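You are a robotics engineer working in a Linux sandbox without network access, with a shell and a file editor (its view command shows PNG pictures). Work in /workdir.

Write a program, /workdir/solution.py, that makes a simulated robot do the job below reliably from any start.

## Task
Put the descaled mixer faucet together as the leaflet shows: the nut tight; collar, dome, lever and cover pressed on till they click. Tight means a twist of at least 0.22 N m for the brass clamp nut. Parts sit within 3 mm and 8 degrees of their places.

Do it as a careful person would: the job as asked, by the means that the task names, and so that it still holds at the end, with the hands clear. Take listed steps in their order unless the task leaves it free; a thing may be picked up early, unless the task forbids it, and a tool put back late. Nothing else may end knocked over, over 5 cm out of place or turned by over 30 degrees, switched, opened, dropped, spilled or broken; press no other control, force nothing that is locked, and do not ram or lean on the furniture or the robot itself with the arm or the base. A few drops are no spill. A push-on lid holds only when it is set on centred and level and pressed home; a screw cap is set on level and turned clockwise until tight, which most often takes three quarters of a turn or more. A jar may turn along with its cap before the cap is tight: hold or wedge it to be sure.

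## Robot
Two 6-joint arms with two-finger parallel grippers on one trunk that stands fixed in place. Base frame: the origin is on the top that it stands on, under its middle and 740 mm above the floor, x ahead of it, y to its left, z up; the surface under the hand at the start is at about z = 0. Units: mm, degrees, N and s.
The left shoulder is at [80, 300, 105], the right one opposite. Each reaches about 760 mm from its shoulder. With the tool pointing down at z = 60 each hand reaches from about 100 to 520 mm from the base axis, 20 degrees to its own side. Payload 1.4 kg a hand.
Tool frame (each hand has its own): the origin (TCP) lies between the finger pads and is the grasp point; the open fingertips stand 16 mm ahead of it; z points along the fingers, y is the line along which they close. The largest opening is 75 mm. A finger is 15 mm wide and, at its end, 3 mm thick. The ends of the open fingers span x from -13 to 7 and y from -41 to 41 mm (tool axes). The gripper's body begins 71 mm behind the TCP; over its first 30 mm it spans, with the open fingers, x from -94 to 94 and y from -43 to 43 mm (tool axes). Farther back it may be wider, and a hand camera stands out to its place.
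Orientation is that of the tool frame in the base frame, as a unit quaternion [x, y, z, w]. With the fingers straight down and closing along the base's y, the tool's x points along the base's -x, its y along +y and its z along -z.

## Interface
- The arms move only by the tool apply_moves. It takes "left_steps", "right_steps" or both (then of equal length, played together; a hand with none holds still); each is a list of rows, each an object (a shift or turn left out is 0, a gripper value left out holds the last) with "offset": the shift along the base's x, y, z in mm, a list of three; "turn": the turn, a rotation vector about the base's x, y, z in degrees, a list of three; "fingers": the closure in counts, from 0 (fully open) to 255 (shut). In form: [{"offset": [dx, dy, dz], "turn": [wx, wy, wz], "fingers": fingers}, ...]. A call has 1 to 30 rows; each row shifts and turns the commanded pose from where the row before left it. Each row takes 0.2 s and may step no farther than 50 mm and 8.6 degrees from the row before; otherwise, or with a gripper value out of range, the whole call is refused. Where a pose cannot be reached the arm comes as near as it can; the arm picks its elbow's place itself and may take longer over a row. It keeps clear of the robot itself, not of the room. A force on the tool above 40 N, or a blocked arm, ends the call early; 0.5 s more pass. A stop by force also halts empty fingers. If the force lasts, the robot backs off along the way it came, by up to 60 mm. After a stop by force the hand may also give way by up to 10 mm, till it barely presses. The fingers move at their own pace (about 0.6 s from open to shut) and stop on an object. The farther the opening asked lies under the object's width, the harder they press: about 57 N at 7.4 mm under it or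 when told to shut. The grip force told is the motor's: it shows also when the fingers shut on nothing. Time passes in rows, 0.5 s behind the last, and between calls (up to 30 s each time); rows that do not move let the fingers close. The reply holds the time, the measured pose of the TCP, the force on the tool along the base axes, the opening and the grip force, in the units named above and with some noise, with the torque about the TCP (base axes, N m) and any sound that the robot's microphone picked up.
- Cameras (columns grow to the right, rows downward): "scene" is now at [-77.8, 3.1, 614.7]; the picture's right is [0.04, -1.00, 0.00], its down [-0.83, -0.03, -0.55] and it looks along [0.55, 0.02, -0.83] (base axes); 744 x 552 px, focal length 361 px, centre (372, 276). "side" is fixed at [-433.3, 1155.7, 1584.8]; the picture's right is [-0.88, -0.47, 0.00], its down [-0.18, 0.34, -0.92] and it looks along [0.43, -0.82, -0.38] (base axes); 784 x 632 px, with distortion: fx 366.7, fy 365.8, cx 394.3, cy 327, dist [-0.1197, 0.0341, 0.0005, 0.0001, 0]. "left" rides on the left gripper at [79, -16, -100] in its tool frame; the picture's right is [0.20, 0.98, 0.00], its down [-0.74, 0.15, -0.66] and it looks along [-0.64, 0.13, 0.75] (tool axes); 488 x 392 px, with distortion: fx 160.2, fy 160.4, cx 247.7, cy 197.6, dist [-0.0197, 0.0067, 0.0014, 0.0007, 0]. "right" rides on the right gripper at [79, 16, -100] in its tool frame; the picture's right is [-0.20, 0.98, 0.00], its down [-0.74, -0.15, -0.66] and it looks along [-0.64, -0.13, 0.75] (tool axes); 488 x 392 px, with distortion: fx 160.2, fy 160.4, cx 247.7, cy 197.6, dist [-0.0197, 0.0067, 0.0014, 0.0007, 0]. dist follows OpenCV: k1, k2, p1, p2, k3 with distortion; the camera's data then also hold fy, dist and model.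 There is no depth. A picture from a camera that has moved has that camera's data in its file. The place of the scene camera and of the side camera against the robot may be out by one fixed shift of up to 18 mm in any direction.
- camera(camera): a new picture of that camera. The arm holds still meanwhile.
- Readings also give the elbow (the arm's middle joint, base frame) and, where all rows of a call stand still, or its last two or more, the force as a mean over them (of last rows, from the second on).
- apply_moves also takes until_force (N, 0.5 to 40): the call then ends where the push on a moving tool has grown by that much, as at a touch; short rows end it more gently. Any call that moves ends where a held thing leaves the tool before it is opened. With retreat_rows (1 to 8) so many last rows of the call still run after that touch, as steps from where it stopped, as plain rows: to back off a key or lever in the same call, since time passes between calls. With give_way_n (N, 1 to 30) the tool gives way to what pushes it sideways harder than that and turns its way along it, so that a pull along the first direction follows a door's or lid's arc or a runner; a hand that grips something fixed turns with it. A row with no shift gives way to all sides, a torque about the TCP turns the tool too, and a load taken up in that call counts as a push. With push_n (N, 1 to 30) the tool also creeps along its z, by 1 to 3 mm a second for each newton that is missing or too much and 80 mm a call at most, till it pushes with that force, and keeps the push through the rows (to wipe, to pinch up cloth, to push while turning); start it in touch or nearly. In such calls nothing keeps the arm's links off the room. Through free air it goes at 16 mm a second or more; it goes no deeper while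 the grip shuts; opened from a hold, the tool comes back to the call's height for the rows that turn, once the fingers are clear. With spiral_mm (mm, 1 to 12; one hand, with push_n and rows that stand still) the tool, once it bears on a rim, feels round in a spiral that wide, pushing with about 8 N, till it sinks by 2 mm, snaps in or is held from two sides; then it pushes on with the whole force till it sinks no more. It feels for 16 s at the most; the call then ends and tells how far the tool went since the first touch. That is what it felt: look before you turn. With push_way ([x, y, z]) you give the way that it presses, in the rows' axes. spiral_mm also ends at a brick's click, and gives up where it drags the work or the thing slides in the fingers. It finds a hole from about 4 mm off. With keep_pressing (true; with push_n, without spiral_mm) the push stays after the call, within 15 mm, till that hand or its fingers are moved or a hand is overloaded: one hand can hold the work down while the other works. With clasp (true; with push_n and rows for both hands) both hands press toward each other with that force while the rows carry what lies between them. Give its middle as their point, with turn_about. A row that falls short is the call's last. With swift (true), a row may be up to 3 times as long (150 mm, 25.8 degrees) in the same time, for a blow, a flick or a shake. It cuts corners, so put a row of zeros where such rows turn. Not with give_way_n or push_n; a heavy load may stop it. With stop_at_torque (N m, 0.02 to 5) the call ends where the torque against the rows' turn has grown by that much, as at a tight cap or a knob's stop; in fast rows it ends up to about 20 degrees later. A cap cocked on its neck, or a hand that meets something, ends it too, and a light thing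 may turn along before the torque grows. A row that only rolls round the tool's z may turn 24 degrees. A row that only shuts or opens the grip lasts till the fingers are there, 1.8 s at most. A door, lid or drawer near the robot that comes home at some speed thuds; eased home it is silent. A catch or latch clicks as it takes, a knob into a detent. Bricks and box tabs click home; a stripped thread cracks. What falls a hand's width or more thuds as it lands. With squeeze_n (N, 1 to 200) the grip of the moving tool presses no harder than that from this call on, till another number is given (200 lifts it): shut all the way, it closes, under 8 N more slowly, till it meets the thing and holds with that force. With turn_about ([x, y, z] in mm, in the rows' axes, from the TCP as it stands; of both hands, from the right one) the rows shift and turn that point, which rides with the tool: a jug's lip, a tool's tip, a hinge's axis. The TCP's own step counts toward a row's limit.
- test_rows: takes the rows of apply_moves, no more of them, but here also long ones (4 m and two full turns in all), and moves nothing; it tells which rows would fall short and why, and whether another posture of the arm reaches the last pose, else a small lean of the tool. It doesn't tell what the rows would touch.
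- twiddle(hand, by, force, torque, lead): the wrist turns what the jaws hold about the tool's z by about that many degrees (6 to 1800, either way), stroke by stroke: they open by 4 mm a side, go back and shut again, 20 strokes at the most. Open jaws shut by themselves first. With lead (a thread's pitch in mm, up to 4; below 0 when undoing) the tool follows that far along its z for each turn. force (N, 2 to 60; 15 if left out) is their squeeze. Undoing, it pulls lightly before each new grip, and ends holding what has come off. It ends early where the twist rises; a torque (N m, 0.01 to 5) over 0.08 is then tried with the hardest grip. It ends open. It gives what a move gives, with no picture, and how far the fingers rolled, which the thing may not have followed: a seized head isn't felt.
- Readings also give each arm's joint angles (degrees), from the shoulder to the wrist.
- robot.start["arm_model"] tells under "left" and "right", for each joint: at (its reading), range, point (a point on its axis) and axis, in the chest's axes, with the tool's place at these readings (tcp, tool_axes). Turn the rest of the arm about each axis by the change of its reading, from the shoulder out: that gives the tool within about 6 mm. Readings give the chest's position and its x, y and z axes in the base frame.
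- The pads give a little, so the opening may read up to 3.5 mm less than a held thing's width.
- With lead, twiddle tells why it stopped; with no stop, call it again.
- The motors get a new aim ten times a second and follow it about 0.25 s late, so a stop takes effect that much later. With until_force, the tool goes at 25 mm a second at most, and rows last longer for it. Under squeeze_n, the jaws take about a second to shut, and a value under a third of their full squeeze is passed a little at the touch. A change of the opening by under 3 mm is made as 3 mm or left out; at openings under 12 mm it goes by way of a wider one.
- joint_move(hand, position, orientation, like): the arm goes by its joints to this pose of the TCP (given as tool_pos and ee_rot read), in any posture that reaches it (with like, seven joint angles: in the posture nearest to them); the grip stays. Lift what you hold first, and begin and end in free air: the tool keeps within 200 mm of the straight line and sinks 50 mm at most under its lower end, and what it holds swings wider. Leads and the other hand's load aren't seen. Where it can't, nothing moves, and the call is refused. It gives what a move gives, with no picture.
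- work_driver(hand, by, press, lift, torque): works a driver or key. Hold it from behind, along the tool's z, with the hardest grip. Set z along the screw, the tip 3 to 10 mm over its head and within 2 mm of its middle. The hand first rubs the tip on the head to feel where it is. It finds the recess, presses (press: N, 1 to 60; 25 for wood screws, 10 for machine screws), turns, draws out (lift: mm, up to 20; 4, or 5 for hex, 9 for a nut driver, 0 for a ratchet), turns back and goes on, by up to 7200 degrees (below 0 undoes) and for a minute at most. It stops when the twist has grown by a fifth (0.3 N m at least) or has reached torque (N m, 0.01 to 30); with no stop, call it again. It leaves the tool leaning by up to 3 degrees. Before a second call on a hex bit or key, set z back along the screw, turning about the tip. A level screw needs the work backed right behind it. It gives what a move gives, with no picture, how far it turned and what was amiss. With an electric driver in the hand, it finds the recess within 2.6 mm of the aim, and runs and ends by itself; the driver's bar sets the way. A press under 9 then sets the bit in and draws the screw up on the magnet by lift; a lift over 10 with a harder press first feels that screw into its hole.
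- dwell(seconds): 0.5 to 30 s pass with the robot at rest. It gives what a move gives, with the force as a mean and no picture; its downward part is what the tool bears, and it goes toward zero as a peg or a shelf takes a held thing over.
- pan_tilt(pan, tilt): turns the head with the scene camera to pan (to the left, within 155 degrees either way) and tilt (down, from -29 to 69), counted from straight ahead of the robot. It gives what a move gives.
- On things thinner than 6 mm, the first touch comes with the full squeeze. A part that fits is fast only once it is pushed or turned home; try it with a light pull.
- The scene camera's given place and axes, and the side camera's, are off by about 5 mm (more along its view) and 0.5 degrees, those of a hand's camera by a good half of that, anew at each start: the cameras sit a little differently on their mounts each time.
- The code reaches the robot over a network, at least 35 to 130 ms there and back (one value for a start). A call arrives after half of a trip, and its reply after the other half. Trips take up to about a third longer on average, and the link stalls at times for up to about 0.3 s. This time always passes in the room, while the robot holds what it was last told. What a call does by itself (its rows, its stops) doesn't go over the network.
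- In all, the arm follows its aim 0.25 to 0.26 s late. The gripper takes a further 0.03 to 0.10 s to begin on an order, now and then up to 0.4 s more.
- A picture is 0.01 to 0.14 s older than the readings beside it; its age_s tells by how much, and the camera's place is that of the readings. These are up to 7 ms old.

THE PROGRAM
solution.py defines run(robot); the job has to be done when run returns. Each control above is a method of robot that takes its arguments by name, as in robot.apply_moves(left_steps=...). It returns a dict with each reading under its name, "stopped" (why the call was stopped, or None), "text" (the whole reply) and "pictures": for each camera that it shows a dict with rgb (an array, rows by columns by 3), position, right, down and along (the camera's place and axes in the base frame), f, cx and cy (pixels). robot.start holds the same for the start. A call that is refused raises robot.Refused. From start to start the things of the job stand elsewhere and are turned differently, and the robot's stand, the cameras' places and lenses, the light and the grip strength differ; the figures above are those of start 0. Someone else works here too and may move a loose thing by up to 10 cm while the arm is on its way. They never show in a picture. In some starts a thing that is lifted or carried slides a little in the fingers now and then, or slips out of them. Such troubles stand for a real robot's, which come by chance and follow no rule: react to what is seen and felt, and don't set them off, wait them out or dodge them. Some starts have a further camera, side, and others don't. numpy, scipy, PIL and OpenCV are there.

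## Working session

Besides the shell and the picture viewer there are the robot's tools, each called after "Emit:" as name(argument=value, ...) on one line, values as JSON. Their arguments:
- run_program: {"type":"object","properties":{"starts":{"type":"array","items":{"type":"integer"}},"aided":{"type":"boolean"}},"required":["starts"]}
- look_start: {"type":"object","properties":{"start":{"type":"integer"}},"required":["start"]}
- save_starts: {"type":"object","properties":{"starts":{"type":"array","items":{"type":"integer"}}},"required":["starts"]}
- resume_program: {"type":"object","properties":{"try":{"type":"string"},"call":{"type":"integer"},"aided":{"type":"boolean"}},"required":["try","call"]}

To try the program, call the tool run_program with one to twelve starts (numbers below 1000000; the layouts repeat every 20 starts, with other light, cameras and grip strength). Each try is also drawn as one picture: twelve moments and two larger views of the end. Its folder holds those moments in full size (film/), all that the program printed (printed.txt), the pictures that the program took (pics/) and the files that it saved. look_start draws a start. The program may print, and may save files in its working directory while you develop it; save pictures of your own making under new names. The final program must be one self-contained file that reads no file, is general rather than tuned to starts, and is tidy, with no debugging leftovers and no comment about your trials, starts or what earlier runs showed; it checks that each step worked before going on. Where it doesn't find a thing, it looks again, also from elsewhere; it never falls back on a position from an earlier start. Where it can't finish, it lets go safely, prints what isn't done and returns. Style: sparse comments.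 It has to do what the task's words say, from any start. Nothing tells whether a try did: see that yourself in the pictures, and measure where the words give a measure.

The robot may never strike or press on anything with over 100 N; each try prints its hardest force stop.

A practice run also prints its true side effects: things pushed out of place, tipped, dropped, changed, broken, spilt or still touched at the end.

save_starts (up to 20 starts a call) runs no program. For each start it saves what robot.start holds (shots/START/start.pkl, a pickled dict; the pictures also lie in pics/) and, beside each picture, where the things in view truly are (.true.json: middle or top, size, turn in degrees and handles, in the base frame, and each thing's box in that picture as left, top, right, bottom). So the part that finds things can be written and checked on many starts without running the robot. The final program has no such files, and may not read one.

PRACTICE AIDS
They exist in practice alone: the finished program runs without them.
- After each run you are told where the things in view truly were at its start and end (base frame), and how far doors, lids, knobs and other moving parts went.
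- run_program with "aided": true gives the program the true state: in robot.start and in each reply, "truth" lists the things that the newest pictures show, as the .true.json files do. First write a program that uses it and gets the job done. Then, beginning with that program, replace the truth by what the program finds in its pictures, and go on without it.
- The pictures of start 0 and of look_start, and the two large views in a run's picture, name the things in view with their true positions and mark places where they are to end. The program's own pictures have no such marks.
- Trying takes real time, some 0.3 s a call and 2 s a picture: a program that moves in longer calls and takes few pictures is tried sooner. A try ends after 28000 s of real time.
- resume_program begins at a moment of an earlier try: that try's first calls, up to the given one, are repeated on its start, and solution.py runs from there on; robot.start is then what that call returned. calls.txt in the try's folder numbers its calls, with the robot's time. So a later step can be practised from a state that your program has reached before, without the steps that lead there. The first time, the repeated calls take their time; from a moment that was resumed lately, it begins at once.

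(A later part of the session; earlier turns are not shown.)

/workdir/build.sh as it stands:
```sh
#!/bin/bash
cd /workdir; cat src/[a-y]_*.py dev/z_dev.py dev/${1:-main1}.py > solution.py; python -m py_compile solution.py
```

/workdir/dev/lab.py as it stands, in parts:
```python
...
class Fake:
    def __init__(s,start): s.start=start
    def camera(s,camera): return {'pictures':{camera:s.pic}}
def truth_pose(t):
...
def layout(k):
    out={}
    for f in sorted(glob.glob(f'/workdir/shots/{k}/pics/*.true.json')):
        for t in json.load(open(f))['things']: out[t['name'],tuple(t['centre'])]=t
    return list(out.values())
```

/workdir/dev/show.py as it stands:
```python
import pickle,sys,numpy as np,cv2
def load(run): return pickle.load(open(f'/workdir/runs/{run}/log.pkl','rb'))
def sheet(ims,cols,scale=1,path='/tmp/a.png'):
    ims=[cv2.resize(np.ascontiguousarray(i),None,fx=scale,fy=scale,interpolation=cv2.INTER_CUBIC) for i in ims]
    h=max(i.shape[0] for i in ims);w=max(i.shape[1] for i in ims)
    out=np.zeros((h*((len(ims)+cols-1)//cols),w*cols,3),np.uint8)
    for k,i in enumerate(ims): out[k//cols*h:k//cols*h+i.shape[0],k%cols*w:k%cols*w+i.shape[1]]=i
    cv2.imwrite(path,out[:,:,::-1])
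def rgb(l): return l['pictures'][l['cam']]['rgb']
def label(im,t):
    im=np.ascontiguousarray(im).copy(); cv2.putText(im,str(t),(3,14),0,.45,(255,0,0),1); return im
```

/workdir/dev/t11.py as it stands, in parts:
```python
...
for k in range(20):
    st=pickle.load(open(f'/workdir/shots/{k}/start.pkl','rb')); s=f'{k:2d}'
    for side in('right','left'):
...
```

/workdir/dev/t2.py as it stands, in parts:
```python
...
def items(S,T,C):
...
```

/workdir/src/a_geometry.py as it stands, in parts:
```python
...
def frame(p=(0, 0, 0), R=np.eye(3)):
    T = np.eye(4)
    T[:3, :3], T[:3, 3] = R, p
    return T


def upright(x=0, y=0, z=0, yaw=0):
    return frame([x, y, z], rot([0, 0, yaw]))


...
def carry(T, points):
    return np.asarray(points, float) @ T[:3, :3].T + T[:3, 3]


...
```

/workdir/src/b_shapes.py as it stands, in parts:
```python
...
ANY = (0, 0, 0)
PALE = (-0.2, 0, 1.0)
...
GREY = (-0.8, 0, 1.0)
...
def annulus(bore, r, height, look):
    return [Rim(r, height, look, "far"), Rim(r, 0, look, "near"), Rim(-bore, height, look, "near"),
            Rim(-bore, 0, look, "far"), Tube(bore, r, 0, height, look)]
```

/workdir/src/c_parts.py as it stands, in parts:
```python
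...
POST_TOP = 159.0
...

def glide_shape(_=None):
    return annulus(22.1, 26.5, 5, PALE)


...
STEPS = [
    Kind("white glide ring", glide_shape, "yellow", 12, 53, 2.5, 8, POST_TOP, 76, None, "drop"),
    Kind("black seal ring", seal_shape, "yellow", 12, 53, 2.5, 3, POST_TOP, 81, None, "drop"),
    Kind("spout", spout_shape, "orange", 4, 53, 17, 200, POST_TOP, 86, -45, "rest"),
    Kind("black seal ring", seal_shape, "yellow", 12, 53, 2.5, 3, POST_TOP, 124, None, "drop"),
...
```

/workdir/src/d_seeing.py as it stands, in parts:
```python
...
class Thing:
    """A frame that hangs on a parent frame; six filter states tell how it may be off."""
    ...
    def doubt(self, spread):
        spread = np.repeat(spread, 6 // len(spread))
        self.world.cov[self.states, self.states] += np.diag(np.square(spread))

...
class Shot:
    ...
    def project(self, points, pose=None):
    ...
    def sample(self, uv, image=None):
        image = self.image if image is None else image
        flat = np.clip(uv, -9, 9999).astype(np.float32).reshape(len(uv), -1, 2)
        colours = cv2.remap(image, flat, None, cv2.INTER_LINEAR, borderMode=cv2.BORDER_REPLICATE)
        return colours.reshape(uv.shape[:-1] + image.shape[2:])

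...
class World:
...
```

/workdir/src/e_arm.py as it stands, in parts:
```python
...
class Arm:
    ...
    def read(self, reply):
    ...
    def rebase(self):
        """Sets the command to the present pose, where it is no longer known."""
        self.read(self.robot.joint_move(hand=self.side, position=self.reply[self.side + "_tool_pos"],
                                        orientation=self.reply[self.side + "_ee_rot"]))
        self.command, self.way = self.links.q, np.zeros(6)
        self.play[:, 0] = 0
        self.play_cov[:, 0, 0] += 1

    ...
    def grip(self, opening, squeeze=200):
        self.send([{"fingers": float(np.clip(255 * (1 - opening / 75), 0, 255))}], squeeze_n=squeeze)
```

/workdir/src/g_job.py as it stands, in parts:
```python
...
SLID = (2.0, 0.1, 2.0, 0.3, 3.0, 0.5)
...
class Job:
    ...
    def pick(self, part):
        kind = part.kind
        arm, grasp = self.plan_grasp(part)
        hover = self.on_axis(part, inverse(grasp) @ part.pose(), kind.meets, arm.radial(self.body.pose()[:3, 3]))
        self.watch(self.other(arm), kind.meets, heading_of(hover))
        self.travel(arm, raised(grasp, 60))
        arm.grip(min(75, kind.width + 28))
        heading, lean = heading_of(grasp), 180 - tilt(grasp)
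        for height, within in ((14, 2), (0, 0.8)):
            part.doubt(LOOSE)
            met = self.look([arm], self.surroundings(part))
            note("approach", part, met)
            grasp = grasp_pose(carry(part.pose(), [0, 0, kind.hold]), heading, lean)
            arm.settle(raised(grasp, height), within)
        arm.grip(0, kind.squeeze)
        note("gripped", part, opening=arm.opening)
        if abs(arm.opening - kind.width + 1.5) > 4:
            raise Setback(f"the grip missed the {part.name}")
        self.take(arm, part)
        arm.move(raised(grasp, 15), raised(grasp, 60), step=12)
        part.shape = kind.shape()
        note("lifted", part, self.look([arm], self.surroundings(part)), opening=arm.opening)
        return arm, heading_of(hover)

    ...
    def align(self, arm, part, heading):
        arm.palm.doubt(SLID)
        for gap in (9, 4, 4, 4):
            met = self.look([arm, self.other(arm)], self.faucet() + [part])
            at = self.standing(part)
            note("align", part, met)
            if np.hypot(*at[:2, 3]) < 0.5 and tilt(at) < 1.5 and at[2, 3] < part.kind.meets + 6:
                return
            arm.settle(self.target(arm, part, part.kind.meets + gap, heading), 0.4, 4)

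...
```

View /tmp/a.png

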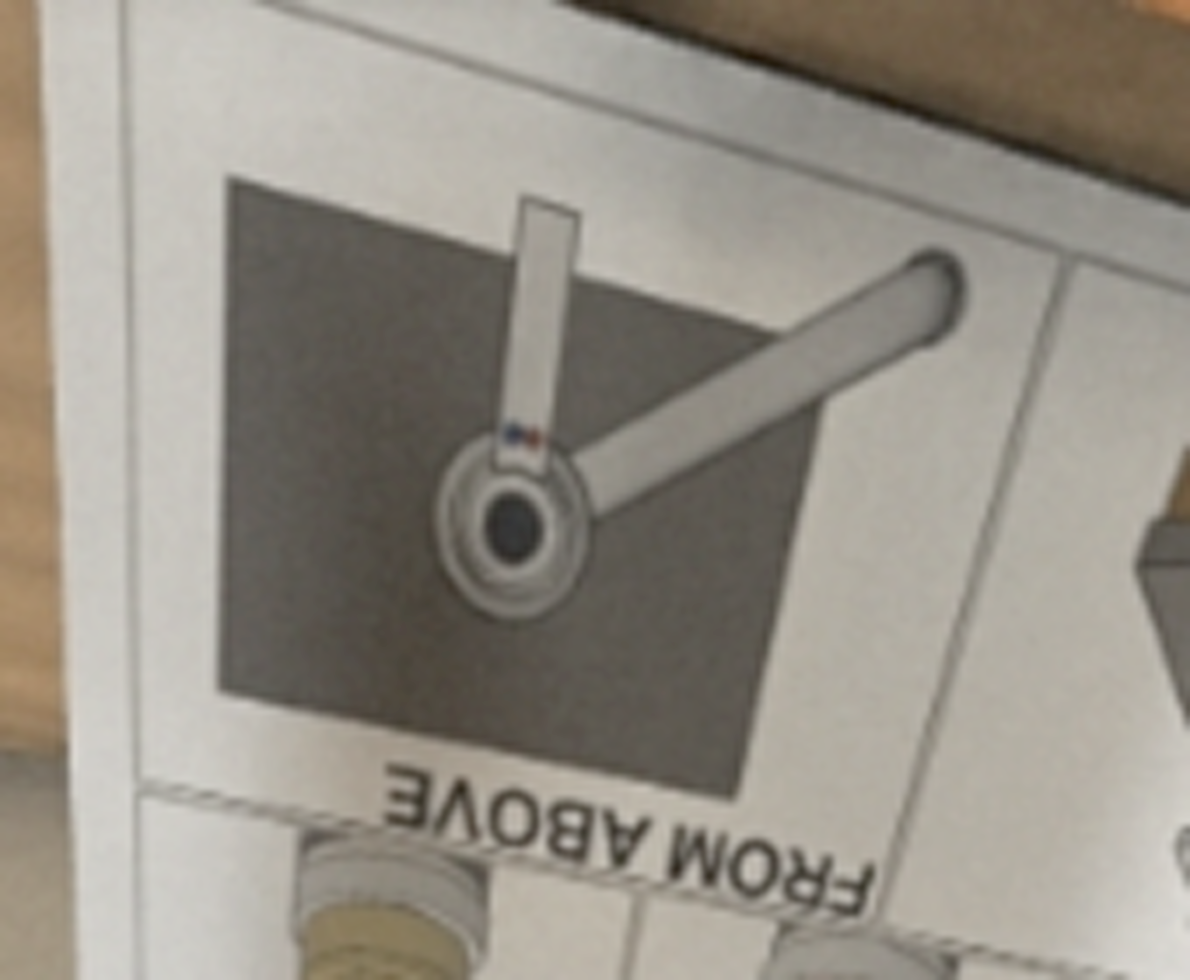

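```bash
cd /workdir && python -c "
import cv2,numpy as np
def L(a,b): return np.cross([*a,1],[*b,1])
c=np.cross(L((228,175),(785,335)),L((735,800),(825,400))); c=c[:2]/c[2]; print(c)
# picture: up = front(+x); seen from above, so +y is at picture left
H=cv2.getPerspectiveTransform(np.float32([(228,175),c,(735,800),(220,690)]),np.float32([(70,100),(70,-100),(-70,-100),(-70,100)]))
for n,p in dict(centre=(513,528),nozzle=(933,293),lever=(552,205),pl=(575,455),pr=(600,518),ql=(905,262),qr=(935,338),h0=(436,520),h1=(590,535),h2=(520,432),h3=(510,617)).items():
    q=cv2.perspectiveTransform(np.float32([[p]]),H)[0,0]; print(n,q.round(1),np.degrees(np.arctan2(q[1],q[0])).round(1))
im=cv2.imread('/tmp/a.png'); M=np.array([[0,-3,450],[-3,0,450],[0,0,1.]])@H
cv2.imwrite('/tmp/b.png',cv2.warpPerspective(im,M,(950,750)))
"
```

```text
[836.30881113 349.7386172 ]
centre [-0.2  0.4] 116.2
nozzle [  90.6 -128. ] -54.7
lever [84.6  0.4] 0.3
pl [ 24.4 -17.7] -36.0
pr [  8.8 -29.6] -73.4
ql [  95.8 -116.1] -50.5
qr [  79.9 -132.5] -58.9
h0 [-3.3 27.3] 96.9
h1 [  3.3 -27. ] -83.1
h2 [26.7  1.9] 4.1
h3 [-26.6  -2.5] -174.7
```

View /tmp/b.png

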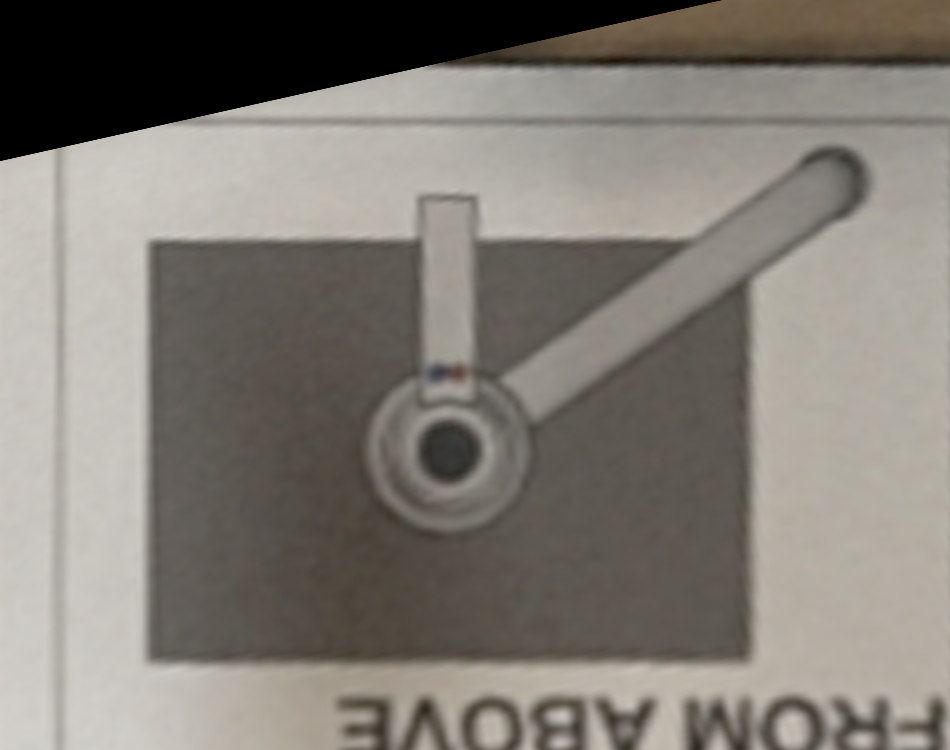

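```bash
cd /workdir && ls shots; python -c "
import json,glob
for k in (0,1,2):
  for f in sorted(glob.glob(f'shots/{k}/pics/*.true.json')):
    for t in json.load(open(f))['things']:
        if 'leaflet' in t['name']: print(f,t)
print(open('shots/0/pics/000_scene.json').read())
"
```

```text
0
1
10
11
12
13
14
15
16
17
18
19
2
3
4
5
6
7
8
9
shots/0/pics/000_left.true.json {'name': 'faucet leaflet', 'centre': [623.0, 303.0, 133.0], 'size': [420.0, 193.0, 265.0], 'yaw': -92.0, 'tilt': 0, 'foot_top_z': [0.0, 265.0], 'box': [36, 185, 360, 403]}
shots/0/pics/000_right.true.json {'name': 'faucet leaflet', 'centre': [623.0, 303.0, 133.0], 'size': [420.0, 193.0, 265.0], 'yaw': -92.0, 'tilt': 0, 'foot_top_z': [0.0, 265.0], 'box': [435, 153, 499, 231]}
shots/0/pics/000_scene.true.json {'name': 'faucet leaflet', 'centre': [623.0, 303.0, 133.0], 'size': [420.0, 193.0, 265.0], 'yaw': -92.0, 'tilt': 0, 'foot_top_z': [0.0, 265.0], 'box': [143, 47, 348, 206]}
shots/0/pics/000_side.true.json {'name': 'faucet leaflet', 'centre': [623.0, 303.0, 133.0], 'size': [420.0, 193.0, 265.0], 'yaw': -92.0, 'tilt': 0, 'foot_top_z': [0.0, 265.0], 'box': [231, 453, 328, 567]}
shots/1/pics/000_left.true.json {'name': 'faucet leaflet', 'centre': [620.0, 235.0, 133.0], 'size': [420.0, 193.0, 265.0], 'yaw': -89.0, 'tilt': 0, 'foot_top_z': [0.0, 265.0], 'box': [-12, 180, 317, 407]}
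shots/1/pics/000_right.true.json {'name': 'faucet leaflet', 'centre': [620.0, 235.0, 133.0], 'size': [420.0, 193.0, 265.0], 'yaw': -89.0, 'tilt': 0, 'foot_top_z': [0.0, 265.0], 'box': [411, 162, 499, 251]}
shots/1/pics/000_scene.true.json {'name': 'faucet leaflet', 'centre': [620.0, 235.0, 133.0], 'size': [420.0, 193.0, 265.0], 'yaw': -89.0, 'tilt': 0, 'foot_top_z': [0.0, 265.0], 'box': [241, 399, 328, 499]}
shots/1/pics/000_side.true.json {'name': 'faucet leaflet', 'centre': [620.0, 235.0, 133.0], 'size': [420.0, 193.0, 265.0], 'yaw': -89.0, 'tilt': 0, 'foot_top_z': [0.0, 265.0], 'box': [243, 455, 330, 571]}
shots/2/pics/000_left.true.json {'name': 'faucet leaflet', 'centre': [630.0, 236.0, 133.0], 'size': [420.0, 193.0, 265.0], 'yaw': -89.0, 'tilt': 0, 'foot_top_z': [0.0, 265.0], 'box': [-12, 185, 316, 407]}
shots/2/pics/000_right.true.json {'name': 'faucet leaflet', 'centre': [630.0, 236.0, 133.0], 'size': [420.0, 193.0, 265.0], 'yaw': -89.0, 'tilt': 0, 'foot_top_z': [0.0, 265.0], 'box': [391, 162, 500, 285]}
shots/2/pics/000_scene.true.json {'name': 'faucet leaflet', 'centre': [630.0, 236.0, 133.0], 'size': [420.0, 193.0, 265.0], 'yaw': -89.0, 'tilt': 0, 'foot_top_z': [0.0, 265.0], 'box': [161, 151, 357, 291]}
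shots/2/pics/000_side.true.json {'name': 'faucet leaflet', 'centre': [630.0, 236.0, 133.0], 'size': [420.0, 193.0, 265.0], 'yaw': -89.0, 'tilt': 0, 'foot_top_z': [0.0, 265.0], 'box': [246, 451, 336, 555]}
{"position": [-77.8, 3.1, 614.7], "right": [0.0383, -0.9993, 0.0], "down": [-0.8342, -0.032, -0.5505], "along": [0.5501, 0.0211, -0.8349], "f": 360.8, "cx": 372.0, "cy": 276.0, "age_s": 0.129}
```

```bash
cd /workdir/dev && export OMP_NUM_THREADS=1 OPENBLAS_NUM_THREADS=1 && cat > t12.py <<'E'
from lab import *
tiles=[]
for k in range(20):
    st=pickle.load(open(f'/workdir/shots/{k}/start.pkl','rb')); t=[t for t in layout(k) if 'leaflet' in t['name']][0]
    T=upright(t['centre'][0],t['centre'][1],0,t['yaw']+90); best=None
    for cam in ('scene','left'):
        p=st['pictures'][cam]; w=World(); c=Thing(w,'c',T=frame(p['position'],np.array([p['right'],p['down'],p['along']]).T)); s=Shot(p,c)
        u,v=np.meshgrid(np.linspace(-60,-230,170),np.linspace(150,-20,170))
        P=np.stack([-96+v*np.sin(np.radians(27)),u,v*np.cos(np.radians(27))],-1)
        im=s.sample(s.project(carry(T,P)),s.rgb); im=(im*(230/max(im.max(),1))).astype(np.uint8).copy(); cv2.putText(im,str(k),(2,14),0,.5,(255,0,0),1); tiles.append(im)
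out=np.vstack([np.hstack(tiles[i:i+8]) for i in range(0,40,8)]); cv2.imwrite('/tmp/a.png',out[:,:,::-1])
E
python t12.py
```

```text
(no output)
```

View /tmp/a.png

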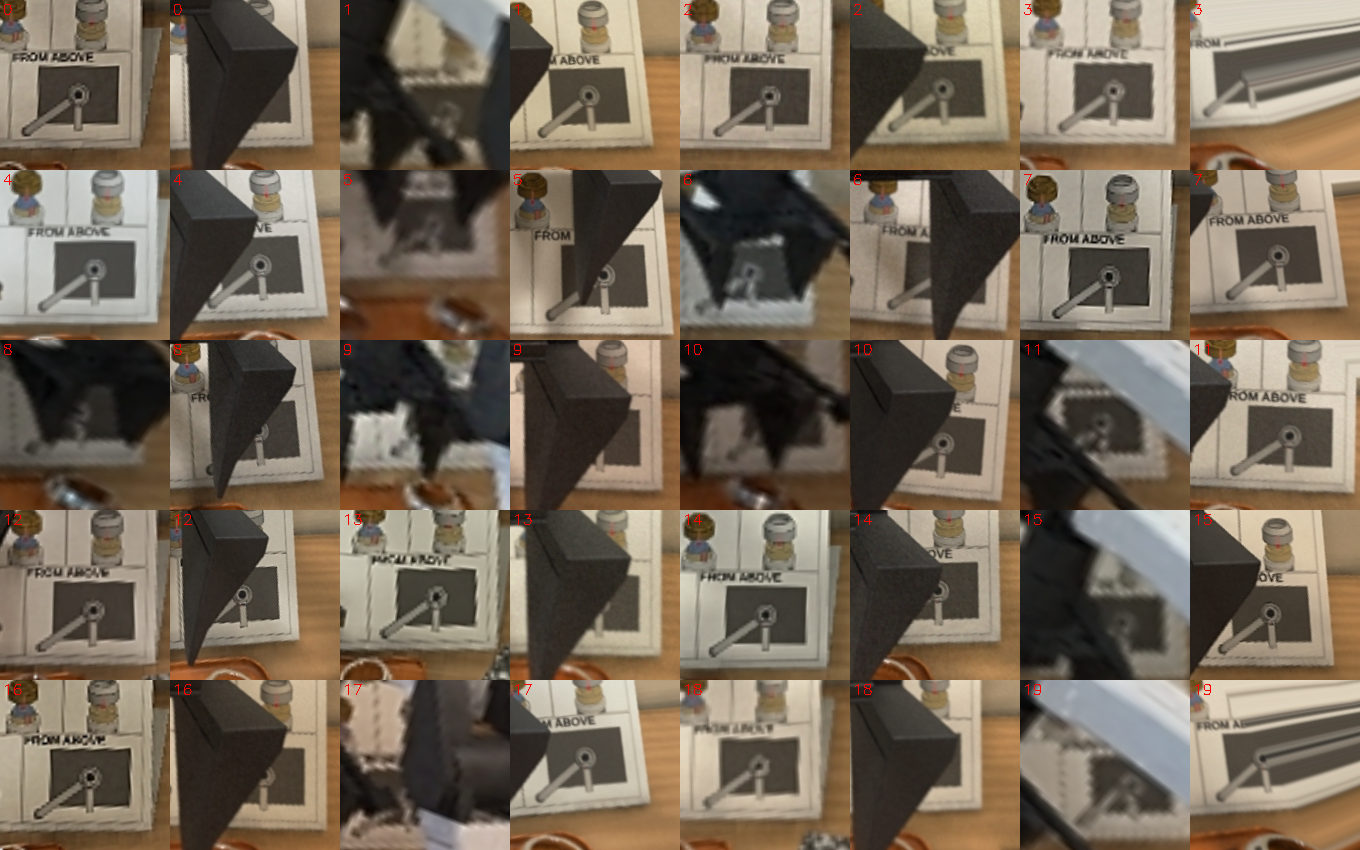

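```bash
cd /workdir && python - <<'E'
import re
p='src/c_parts.py'; s=open(p).read()
s=s.replace('POST_TOP, 86, -45, "rest"','POST_TOP, 85.5, -55, "rest"')
s=s.replace('''def glide_shape(_=None):
    return annulus(22.1, 26.5, 5, PALE)''','''def glide_shape(level=ANY):
    return annulus(22.1, 26.5, 5, PALE if level == GREY else ANY)''')
s=s.replace('53, 2.5, 3, POST_TOP','53, 2.5, None, POST_TOP').replace('POST_TOP, 76, None','POST_TOP, 75.5, None').replace('POST_TOP, 81, None','POST_TOP, 80.5, None')
open(p,'w').write(s)
p='src/g_job.py'; s=open(p).read()
s=s.replace('''        arm.grip(0, kind.squeeze)
''','''        arm.grip(*((0, kind.squeeze) if kind.squeeze else (kind.width - 2,)))
''')
s=s.replace('''        arm.palm.doubt(SLID)
        for gap''','''        for gap''')
open(p,'w').write(s)
p='src/e_arm.py'; s=open(p).read()
s=s.replace('''        """Sets the command to the present pose, where it is no longer known."""
        self.read(self.robot.joint_move(hand=self.side, position=self.reply[self.side + "_tool_pos"],
                                        orientation=self.reply[self.side + "_ee_rot"]))
''','''        """After a stop, the robot goes on from where the arm stands."""
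''')
open(p,'w').write(s)
E
./build.sh main1
```

```text
(no output)
```

Emit:
run_program(starts=[0,3], aided=true)

```text
start 0: the program ran to its end; ended at 364 s after 288 calls; force stops 0; side effects: none; picture: runs/009_start0/film.png
truly, at the start (base frame, mm): faucet body middle [335.0, 11.0, 80.0], turned -115.0 degrees; white glide ring middle [446.0, -201.0, 15.0], turned -92.0 degrees; black seal ring middle [440.0, -341.0, 15.0], turned -92.0 degrees; swivel spout middle [370.0, 345.0, 39.0], turned -90.0 degrees; black seal ring middle [361.0, -197.0, 15.0], turned -92.0 degrees; white glide ring middle [355.0, -337.0, 15.0], turned -92.0 degrees; blue mixer cartridge middle [266.0, -269.0, 41.0], turned -2.0 degrees; chrome collar middle [274.0, -193.0, 10.0], turned -92.0 degrees; brass clamp nut middle [267.0, -343.0, 18.0], turned -92.0 degrees; chrome dome middle [451.0, 210.0, 21.0], turned -90.0 degrees; mixer lever middle [308.0, 255.0, 20.0], turned -90.0 degrees; grey screw cover middle [278.0, 192.0, 10.0], turned -90.0 degrees; orange tray middle [363.0, 280.0, 17.0], turned -90.0 degrees; yellow tray middle [358.0, -267.0, 6.0], turned -92.0 degrees; faucet leaflet middle [623.0, 303.0, 133.0], turned -92.0 degrees
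truly, at the end (base frame, mm): faucet body middle [335.0, 11.0, 80.0], turned -115.0 degrees; white glide ring middle [335.0, 11.0, 78.0], turned -59.0 degrees; black seal ring middle [450.0, -343.0, 14.0], turned -104.0 degrees; swivel spout middle [324.0, 81.0, 114.0], turned -171.0 degrees; black seal ring middle [366.0, -198.0, 15.0], turned -94.0 degrees; white glide ring middle [335.0, 11.0, 123.0], turned -36.0 degrees; blue mixer cartridge middle [266.0, -269.0, 41.0], turned -2.0 degrees; chrome collar middle [335.0, 11.0, 142.0], turned -82.0 degrees; brass clamp nut middle [267.0, -343.0, 18.0], turned -92.0 degrees; chrome dome middle [451.0, 210.0, 21.0], turned -90.0 degrees; mixer lever middle [308.0, 255.0, 20.0], turned -90.0 degrees; grey screw cover middle [278.0, 192.0, 10.0], turned -90.0 degrees; orange tray middle [363.0, 280.0, 17.0], turned -90.0 degrees; yellow tray middle [358.0, -267.0, 6.0], turned -92.0 degrees; faucet leaflet middle [623.0, 303.0, 133.0], turned -92.0 degrees

start 3: the program ran to its end; ended at 337 s after 262 calls; force stops 0; side effects: none; picture: runs/009_start3/film.png
truly, at the start (base frame, mm): faucet body middle [302.0, -145.0, 80.0], turned -95.0 degrees; white glide ring middle [400.0, -333.0, 15.0], turned -79.0 degrees; black seal ring middle [428.0, -470.0, 15.0], turned -79.0 degrees; swivel spout middle [320.0, 195.0, 39.0], turned -90.0 degrees; black seal ring middle [317.0, -350.0, 15.0], turned -79.0 degrees; white glide ring middle [344.0, -487.0, 15.0], turned -79.0 degrees; blue mixer cartridge middle [242.0, -443.0, 41.0], turned 11.0 degrees; chrome collar middle [231.0, -367.0, 10.0], turned -79.0 degrees; brass clamp nut middle [260.0, -515.0, 18.0], turned -79.0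 degrees; chrome dome middle [401.0, 60.0, 21.0], turned -90.0 degrees; mixer lever middle [258.0, 105.0, 20.0], turned -90.0 degrees; grey screw cover middle [228.0, 42.0, 10.0], turned -90.0 degrees; yellow tray middle [330.0, -419.0, 6.0], turned -79.0 degrees; orange tray middle [313.0, 130.0, 17.0], turned -90.0 degrees; faucet leaflet middle [565.0, 114.0, 133.0], turned -90.0 degrees
truly, at the end (base frame, mm): faucet body middle [302.0, -145.0, 80.0], turned -95.0 degrees; white glide ring middle [302.0, -146.0, 78.0], turned -40.0 degrees; black seal ring middle [433.0, -471.0, 15.0], turned -73.0 degrees; swivel spout middle [194.0, -45.0, 28.0], turned -55.0 degrees; black seal ring middle [318.0, -351.0, 15.0], turned -79.0 degrees; white glide ring middle [302.0, -146.0, 83.0], turned -18.0 degrees; blue mixer cartridge middle [242.0, -443.0, 41.0], turned 11.0 degrees; chrome collar middle [231.0, -367.0, 10.0], turned -79.0 degrees; brass clamp nut middle [260.0, -515.0, 18.0], turned -79.0 degrees; chrome dome middle [401.0, 60.0, 21.0], turned -90.0 degrees; mixer lever middle [258.0, 105.0, 20.0], turned -90.0 degrees; grey screw cover middle [228.0, 42.0, 10.0], turned -90.0 degrees; yellow tray middle [331.0, -419.0, 6.0], turned -79.0 degrees; orange tray middle [313.0, 130.0, 17.0], turned -90.0 degrees; faucet leaflet middle [565.0, 114.0, 133.0], turned -90.0 degrees

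                            ~~~~~~~~~~~~^^^
  File "solution.py", line 936, in fit_part
    arm, heading = self.pick(part)
                   ~~~~~~~~~^^^^^^
  File "solution.py", line 874, in pick
    raise Setback(f"the grip missed the {part.name}")
<run_path>.Setback: the grip missed the collar
```

```bash
cd /workdir && tail -n +5 runs/009_start0/log.txt | cut -c1-230 | sed 's/white glide ring/WR/;s/black seal ring/BR/'
```

```text
[14/18] approach WR at [ 443.1 -200.5   12.2] tilt 0.0 yaw 178.0 TRUE [ 446. -201.   12.] t0 y178 met whit.70 yell.66 #5
[17/21] approach WR at [ 442.  -200.4   12.1] tilt 0.0 yaw 178.0 TRUE [ 446. -201.   12.] t0 y178 met whit.78 yell.61 #6
[19/23] gripped WR at [ 442.  -200.4   12.1] tilt 0.0 yaw 178.0 opening=52.9
[21/25] lifted WR at [ 440.6 -201.    61.2] tilt 1.8 yaw 178.4 palm [0.2 0.1 0.4][ 0.1  0.2 -0. ] TRUE [ 445. -202.   60.] t2 y178 met whit.72 yell.64 #7 opening=52.9
[24/29] align WR on [ -3.3   0.3 168.6] tilt 0.8 yaw 57.2 palm [-0.3  0.   0.9][ 0.2 -0.4 -0.1] TRUE [ -3.  -0. 168.] t1 y56 met fauc.77 whit.66 #8
[30/35] align WR on [ -0.5  -0.3 168.3] tilt 0.1 yaw 57.2 palm [-0.2  0.   0.8][ 0.2 -0.3 -0.1] TRUE [  0.   0. 168.] t0 y56 met fauc.76 whit.70 #9
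[36/41] align WR on [  0.6   1.1 162.1] tilt 0.1 yaw 57.1 palm [-0.1  0.   0.8][ 0.2 -0.3 -0.1] TRUE [  1.   0. 161.] t0 y56 met fauc.73 whit.72 #10
[42/47] align WR on [  0.1  -1.4 162.4] tilt 0.5 yaw 57.3 palm [-0.2  0.   0.9][ 0.2 -0.4 -0.1] TRUE [  0.  -1. 162.] t1 y57 met fauc.74 whit.70 #11
[47/52] lowered WR on [ -0.6  -0.2 151.8] tilt 0.1 yaw 57.2 palm [-0.2  0.   0.9][ 0.2 -0.4 -0.1] to=151.0 force=[5.7 6.5 4.8] opening=52.9
[49/54] lowered WR on [ 0.1 -0.8 85.9] tilt 0.0 yaw 57.1 palm [-0.2  0.   0.9][ 0.2 -0.4 -0.1] to=83.5 force=[0.4 0.2 3.1] opening=52.9
[53/58] released WR on [ 0.2 -0.2 75.5] tilt 0.0 yaw 57.0 TRUE [ 0.  0. 75.] t0 y56 met fauc.72 whit.79 #12
[56/63] approach BR at [ 436.  -341.2   11.6] tilt 0.0 yaw 178.0 TRUE [ 440. -341.   12.] t0 y178 met blac.91 yell.70 #13
[58/65] approach BR at [ 435.6 -341.2   11.5] tilt 0.0 yaw 178.0 TRUE [ 440. -341.   12.] t0 y178 met blac.87 yell.65 #14
[60/67] gripped BR at [ 435.6 -341.2   11.5] tilt 0.0 yaw 178.0 opening=51.1
[62/69] lifted BR at [ 436.6 -341.1   72.3] tilt 1.6 yaw 178.0 palm [ 0.2 -0.1 -0.1][-0.   1.5  0. ] TRUE [ 450. -343.   11.] t2 y166 met blac.06 yell.68 #15 opening=51.0
[65/73] align BR on [ -0.9   2.4 169. ] tilt 0.8 yaw 77.4 palm [ 1.3 -0.  -0.6][ 0. -0. -0.] TRUE [-111.  178.   12.] t0 y23 met fauc.74 blac.09 #16
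[71/79] align BR on [  0.4  -0.8 168.3] tilt 0.4 yaw 78.1 palm [ 1.2 -0.1 -0.5][-0.  -0.3 -0. ] TRUE [-111.  178.   12.] t0 y23 met fauc.74 blac.07 #17
[77/85] align BR on [  0.8   0.1 163.5] tilt 0.2 yaw 77.9 palm [ 1.3 -0.  -0.6][-0.  -0.5 -0. ] TRUE [-111.  178.   12.] t0 y23 met fauc.73 blac.15 #18
[83/91] align BR on [  0.1  -1.4 165. ] tilt 0.8 yaw 77.8 palm [ 1.1 -0.1 -0.3][ 0.  -0.8 -0. ] TRUE [-111.  178.   12.] t0 y23 met fauc.72 blac.13 #19
[88/96] lowered BR on [  2.   -0.5 150.3] tilt 0.2 yaw 78.1 palm [ 1.1 -0.1 -0.3][ 0.  -0.8 -0. ] to=151.0 force=[8.1 7.6 6.1] opening=51.0
[89/97] lowered BR on [ 0.5 -0.3 87.7] tilt 0.2 yaw 78.0 palm [ 1.1 -0.1 -0.3][ 0.  -0.8 -0. ] to=88.5 force=[0.  2.4 4.1] opening=51.0
[93/101] released BR on [ 0.4 -1.6 84.7] tilt 0.3 yaw 77.9 TRUE [-111.  178.   12.] t0 y23 met fauc.72 blac.26 #20
[97/109] approach spout at [442.1 345.8   4.4] tilt 0.1 yaw -179.8 TRUE [440. 345.   4.] t0 y-180 met spou.57 oran.67 #21
[99/111] approach spout at [442.9 344.1   4.7] tilt 0.1 yaw -179.8 TRUE [440. 345.   4.] t0 y-180 met spou.46 oran.69 #22
[104/116] gripped spout at [442.9 344.1   4.7] tilt 0.1 yaw -179.8 opening=53.2
[106/118] lifted spout at [442.1 343.   53.5] tilt 2.9 yaw -178.4 palm [ 0.8 -0.2 -0.4][ 0.2  1.6 -0.2] TRUE [442. 345.  51.] t1 y-180 met spou.55 oran.75 #23 opening=53.2
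[109/122] align spout on [ -1.5  -3.2 173.9] tilt 0.5 yaw -55.1 palm [ 0.6 -0.3 -0.6][ 0.2  1.6 -0.2] TRUE [ -2.  -3. 169.] t1 y-56 met fauc.72 spou.54 #24
[115/128] align spout on [  0.3   2.3 168.3] tilt 0.3 yaw -55.2 palm [ 0.6 -0.3 -0.5][ 0.2  1.6 -0.2] TRUE [  1.   1. 161.] t2 y-56 met fauc.70 spou.57 #25
[121/134] align spout on [  1.    1.6 161. ] tilt 0.3 yaw -55.3 palm [ 0.6 -0.3 -0.5][ 0.3  1.6 -0.2] TRUE [  2.   2. 155.] t2 y-57 met fauc.70 spou.59 #26
[127/140] align spout on [  0.5  -0.1 161.2] tilt 0.4 yaw -55.1 palm [ 0.6 -0.3 -0.5][ 0.3  1.6 -0.2] TRUE [  0.  -0. 156.] t2 y-56 met fauc.70 spou.58 #27
[132/145] lowered spout on [ -0.5  -0.8 150.3] tilt 0.3 yaw -54.7 palm [ 0.6 -0.3 -0.5][ 0.3  1.6 -0.2] to=151.0 force=[ 6.  -6.4  3.8] opening=53.2
[133/146] lowered spout on [ 0.   0.2 87.4] tilt 0.2 yaw -55.2 palm [ 0.6 -0.3 -0.5][ 0.3  1.6 -0.2] to=87.5 force=[-0.6 -0.2  0.9] opening=53.1
[134/147] lowered spout on [-0.7  0.3 85. ] tilt 0.2 yaw -55.0 palm [ 0.6 -0.3 -0.5][ 0.3  1.6 -0.2] to=83.5 force=[-0.4 -0.1  1. ] opening=53.1
[136/149] down spout on [-0.3  0.2 85.3] tilt 0.2 yaw -55.1 palm [ 0.7 -0.3 -0.6][ 0.3  1.6 -0.2] TRUE [ 0. -0. 83.] t1 y-56 met fauc.67 spou.47 #28
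[140/153] released spout on [ 0.2 -0.4 83.3] tilt 0.6 yaw -55.5 TRUE [ 0. -0. 76.] t2 y-56 met fauc.65 spou.52 #29
[144/161] approach BR at [ 358.1 -197.1   11.9] tilt 0.0 yaw 178.0 TRUE [ 361. -197.   12.] t0 y178 met blac.81 fauc.48 yell.64 #30
[146/163] approach BR at [ 357.4 -197.4   12. ] tilt 0.0 yaw 178.0 TRUE [ 361. -197.   12.] t0 y178 met blac.86 fauc.26 yell.59 #31
[150/167] gripped BR at [ 357.4 -197.4   12. ] tilt 0.0 yaw 178.0 opening=51.1
[152/169] lifted BR at [ 356.4 -199.1   68.4] tilt 3.5 yaw 177.7 palm [ 0.6 -0.1  0.5][-0.   3.2  0. ] TRUE [ 366. -198.   12.] t0 y176 met blac.14 fauc.52 yell.68 #32 opening=51.0
[155/173] align BR on [ -1.2  -1.9 169.7] tilt 0.8 yaw 52.5 palm [ 0.5 -0.1  0.5][-0.1  3.4  0.1] TRUE [-116.  176.   12.] t0 y21 met fauc.70 blac.07 #33
[161/179] align BR on [ -0.3  -1.7 166.6] tilt 0.4 yaw 52.6 palm [ 0.2 -0.1  1.2][-0.1  3.1  0.1] TRUE [-116.  176.   12.] t0 y21 met fauc.70 blac.10 #34
[167/185] align BR on [  1.1   1.1 163.1] tilt 0.5 yaw 52.7 palm [ 0.7 -0.   0.6][-0.2  3.3  0.1] TRUE [-116.  176.   12.] t0 y21 met fauc.68 blac.16 #35
[171/189] align BR on [  0.9   0.1 162.9] tilt 0.2 yaw 52.7 palm [ 0.9 -0.1  0.4][-0.2  3.3  0.1] TRUE [-116.  176.   12.] t0 y21 met fauc.69 blac.16 #36
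[176/194] lowered BR on [  0.2   0.2 151.5] tilt 0.1 yaw 52.6 palm [ 0.9 -0.1  0.4][-0.2  3.3  0.1] to=151.0 force=[6.6 7.2 4.5] opening=51.0
[177/195] lowered BR on [ -0.3   0.5 133.2] tilt 0.2 yaw 52.5 palm [ 0.9 -0.1  0.4][-0.2  3.3  0.1] to=132 force=[5.9 7.5 4.2] opening=51.0
[181/199] released BR on [  0.2  -0.  123.2] tilt 0.2 yaw 52.5 TRUE [-116.  176.   12.] t0 y21 met fauc.72 blac.32 #37
[184/204] approach WR at [ 351.  -336.    12.2] tilt 0.0 yaw 178.0 TRUE [ 355. -337.   12.] t0 y178 met whit.75 yell.66 #38
[187/207] approach WR at [ 350.1 -336.1   12.2] tilt 0.0 yaw 178.0 TRUE [ 355. -337.   12.] t0 y178 met whit.79 yell.58 #39
[189/209] gripped WR at [ 350.1 -336.1   12.2] tilt 0.0 yaw 178.0 opening=53.2
[191/211] lifted WR at [ 349.8 -335.6   77.4] tilt 0.2 yaw 178.0 palm [ 0.2 -0.   0.1][-0.1  0.7  0.1] TRUE [ 354. -337.   76.] t1 y177 met whit.80 yell.67 #40 opening=53.2
[194/215] align WR on [ -4.    0.8 173. ] tilt 0.4 yaw 78.3 palm [ 0.4  0.  -0.2][-0.2  0.5  0.1] TRUE [ -4.   1. 172.] t1 y77 met fauc.67 whit.56 #41
[200/221] align WR on [ -0.2  -1.  166.4] tilt 0.2 yaw 78.7 palm [ 0.4  0.  -0.2][-0.3  0.4  0.2] TRUE [ -0.  -1. 166.] t0 y78 met fauc.69 whit.71 #42
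[206/227] align WR on [  1.5  -0.2 162. ] tilt 0.2 yaw 78.8 palm [ 0.3  0.  -0.1][-0.3  0.2  0.2] TRUE [  3.  -1. 161.] t1 y78 met fauc.67 whit.63 #43
[212/233] align WR on [  1.1   0.2 161.8] tilt 0.1 yaw 78.8 palm [ 0.3  0.  -0.2][-0.3  0.   0.2] TRUE [  1.  -0. 161.] t1 y78 met fauc.70 whit.66 #44
[217/238] lowered WR on [  0.4  -0.2 151.9] tilt 0.1 yaw 79.0 palm [ 0.3  0.  -0.2][-0.3  0.   0.2] to=151.0 force=[4.6 7.5 5.7] opening=53.2
[218/239] lowered WR on [ -0.1   0.2 134.9] tilt 0.2 yaw 78.8 palm [ 0.3  0.  -0.2][-0.3  0.   0.2] to=137 force=[5.8 8.3 4. ] opening=53.2
[222/243] released WR on [  0.3   0.2 122.3] tilt 0.1 yaw 78.8 TRUE [  0.   0. 120.] t2 y79 met fauc.68 whit.71 #45
[225/248] approach collar at [ 272.5 -192.8    4.1] tilt 0.0 yaw 178.0 TRUE [ 274. -193.    4.] t0 y178 met coll.59 fauc.60 yell.58 oran.64 #46
[228/251] approach collar at [ 273.5 -192.     4.2] tilt 0.0 yaw 178.0 TRUE [ 274. -193.    4.] t0 y178 met coll.62 fauc.47 yell.38 oran.65 #47
[231/254] gripped collar at [ 273.5 -192.     4.2] tilt 0.0 yaw 178.0 opening=54.4
[233/256] lifted collar at [ 272.1 -194.4   61.4] tilt 1.9 yaw 178.0 palm [0.6 0.3 0.9][-0.1  1.8  0.1] TRUE [ 273. -195.   62.] t0 y178 met coll.65 fauc.67 yell.57 oran.65 #48 opening=54.4
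[236/260] align collar on [  1.3   1.5 173.8] tilt 0.5 yaw 34.7 palm [1.1 0.3 0.2][-0.5  2.   0.2] TRUE [  2.   1. 172.] t2 y34 met fauc.72 coll.57 #49
[242/266] align collar on [ -0.5  -1.9 168.9] tilt 0.6 yaw 34.8 palm [1.1 0.3 0.1][-0.5  2.   0.3] TRUE [ -0.  -2. 167.] t2 y34 met fauc.71 coll.58 #50
[248/272] align collar on [  0.4   0.1 162.6] tilt 0.1 yaw 34.6 palm [1.1 0.3 0.1][-0.6  1.9  0.3] TRUE [  0.  -1. 162.] t2 y34 met fauc.67 coll.56 #51
[249/273] lowered collar on [ -0.4   0.6 147.1] tilt 0.8 yaw 34.4 palm [1.1 0.3 0.1][-0.6  1.9  0.3] to=151.0 force=[4.3 6.7 4.6] opening=54.4
[250/274] lowered collar on [  0.4   0.2 137.5] tilt 0.0 yaw 34.6 palm [1.1 0.3 0.1][-0.6  1.9  0.3] to=136 force=[4.6 6.4 6.8] opening=54.4
[251/275] lowered collar on [  0.5   0.2 137.4] tilt 0.4 yaw 34.6 palm [1.1 0.3 0.1][-0.6  1.9  0.3] to=132 force=[4.6 6.3 8.4] opening=54.4
[253/277] down collar on [  0.1   0.  137.3] tilt 0.5 yaw 34.7 palm [1.2 0.3 0. ][-0.7  1.9  0.3] TRUE [  0.   0. 136.] t2 y34 met fauc.65 coll.60 #52
[254/278] pressed collar on [  1.2   0.6 135.2] tilt 0.3 yaw 34.7 palm [1.2 0.3 0. ][-0.7  1.9  0.3] n=5 force=[ 4.5  4.1 10.6] heard=0 limit=33.2
[255/279] pressed collar on [  2.4   1.4 134. ] tilt 0.3 yaw 34.7 palm [1.2 0.3 0. ][-0.7  1.9  0.3] n=10 force=[ 0.5  0.4 12. ] heard=0 limit=31.1
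[256/280] pressed collar on [  3.9   2.5 132.6] tilt 0.6 yaw 34.9 palm [1.2 0.3 0. ][-0.7  1.9  0.3] n=15 force=[ 1.2 -1.3 17.8] heard=0 limit=28.6
    apply_moves stopped: None | heard: snap
[257/281] pressed collar on [  4.9   4.2 128.9] tilt 1.2 yaw 35.0 palm [1.2 0.3 0. ][-0.7  1.9  0.3] n=20 force=[ 2.2  1.2 22. ] heard=0 limit=26.2
[258/282] pressed collar on [  6.    4.4 124.2] tilt 2.1 yaw 35.2 palm [1.2 0.3 0. ][-0.7  1.9  0.3] n=25 force=[ 1.2  1.1 25.9] heard=0 limit=24.1
[259/283] pressed collar on [  6.7   4.4 122.6] tilt 2.2 yaw 35.3 palm [1.2 0.3 0. ][-0.7  1.9  0.3] n=30 force=[ 3.3  2.8 34.3] heard=0 limit=22.3
[264/288] released collar on [  0.2   0.2 136.4] tilt 0.3 yaw 34.8 TRUE [  0.   0. 136.] t0 y33 met fauc.66 coll.56 #53
wall 509.6042847633362
```

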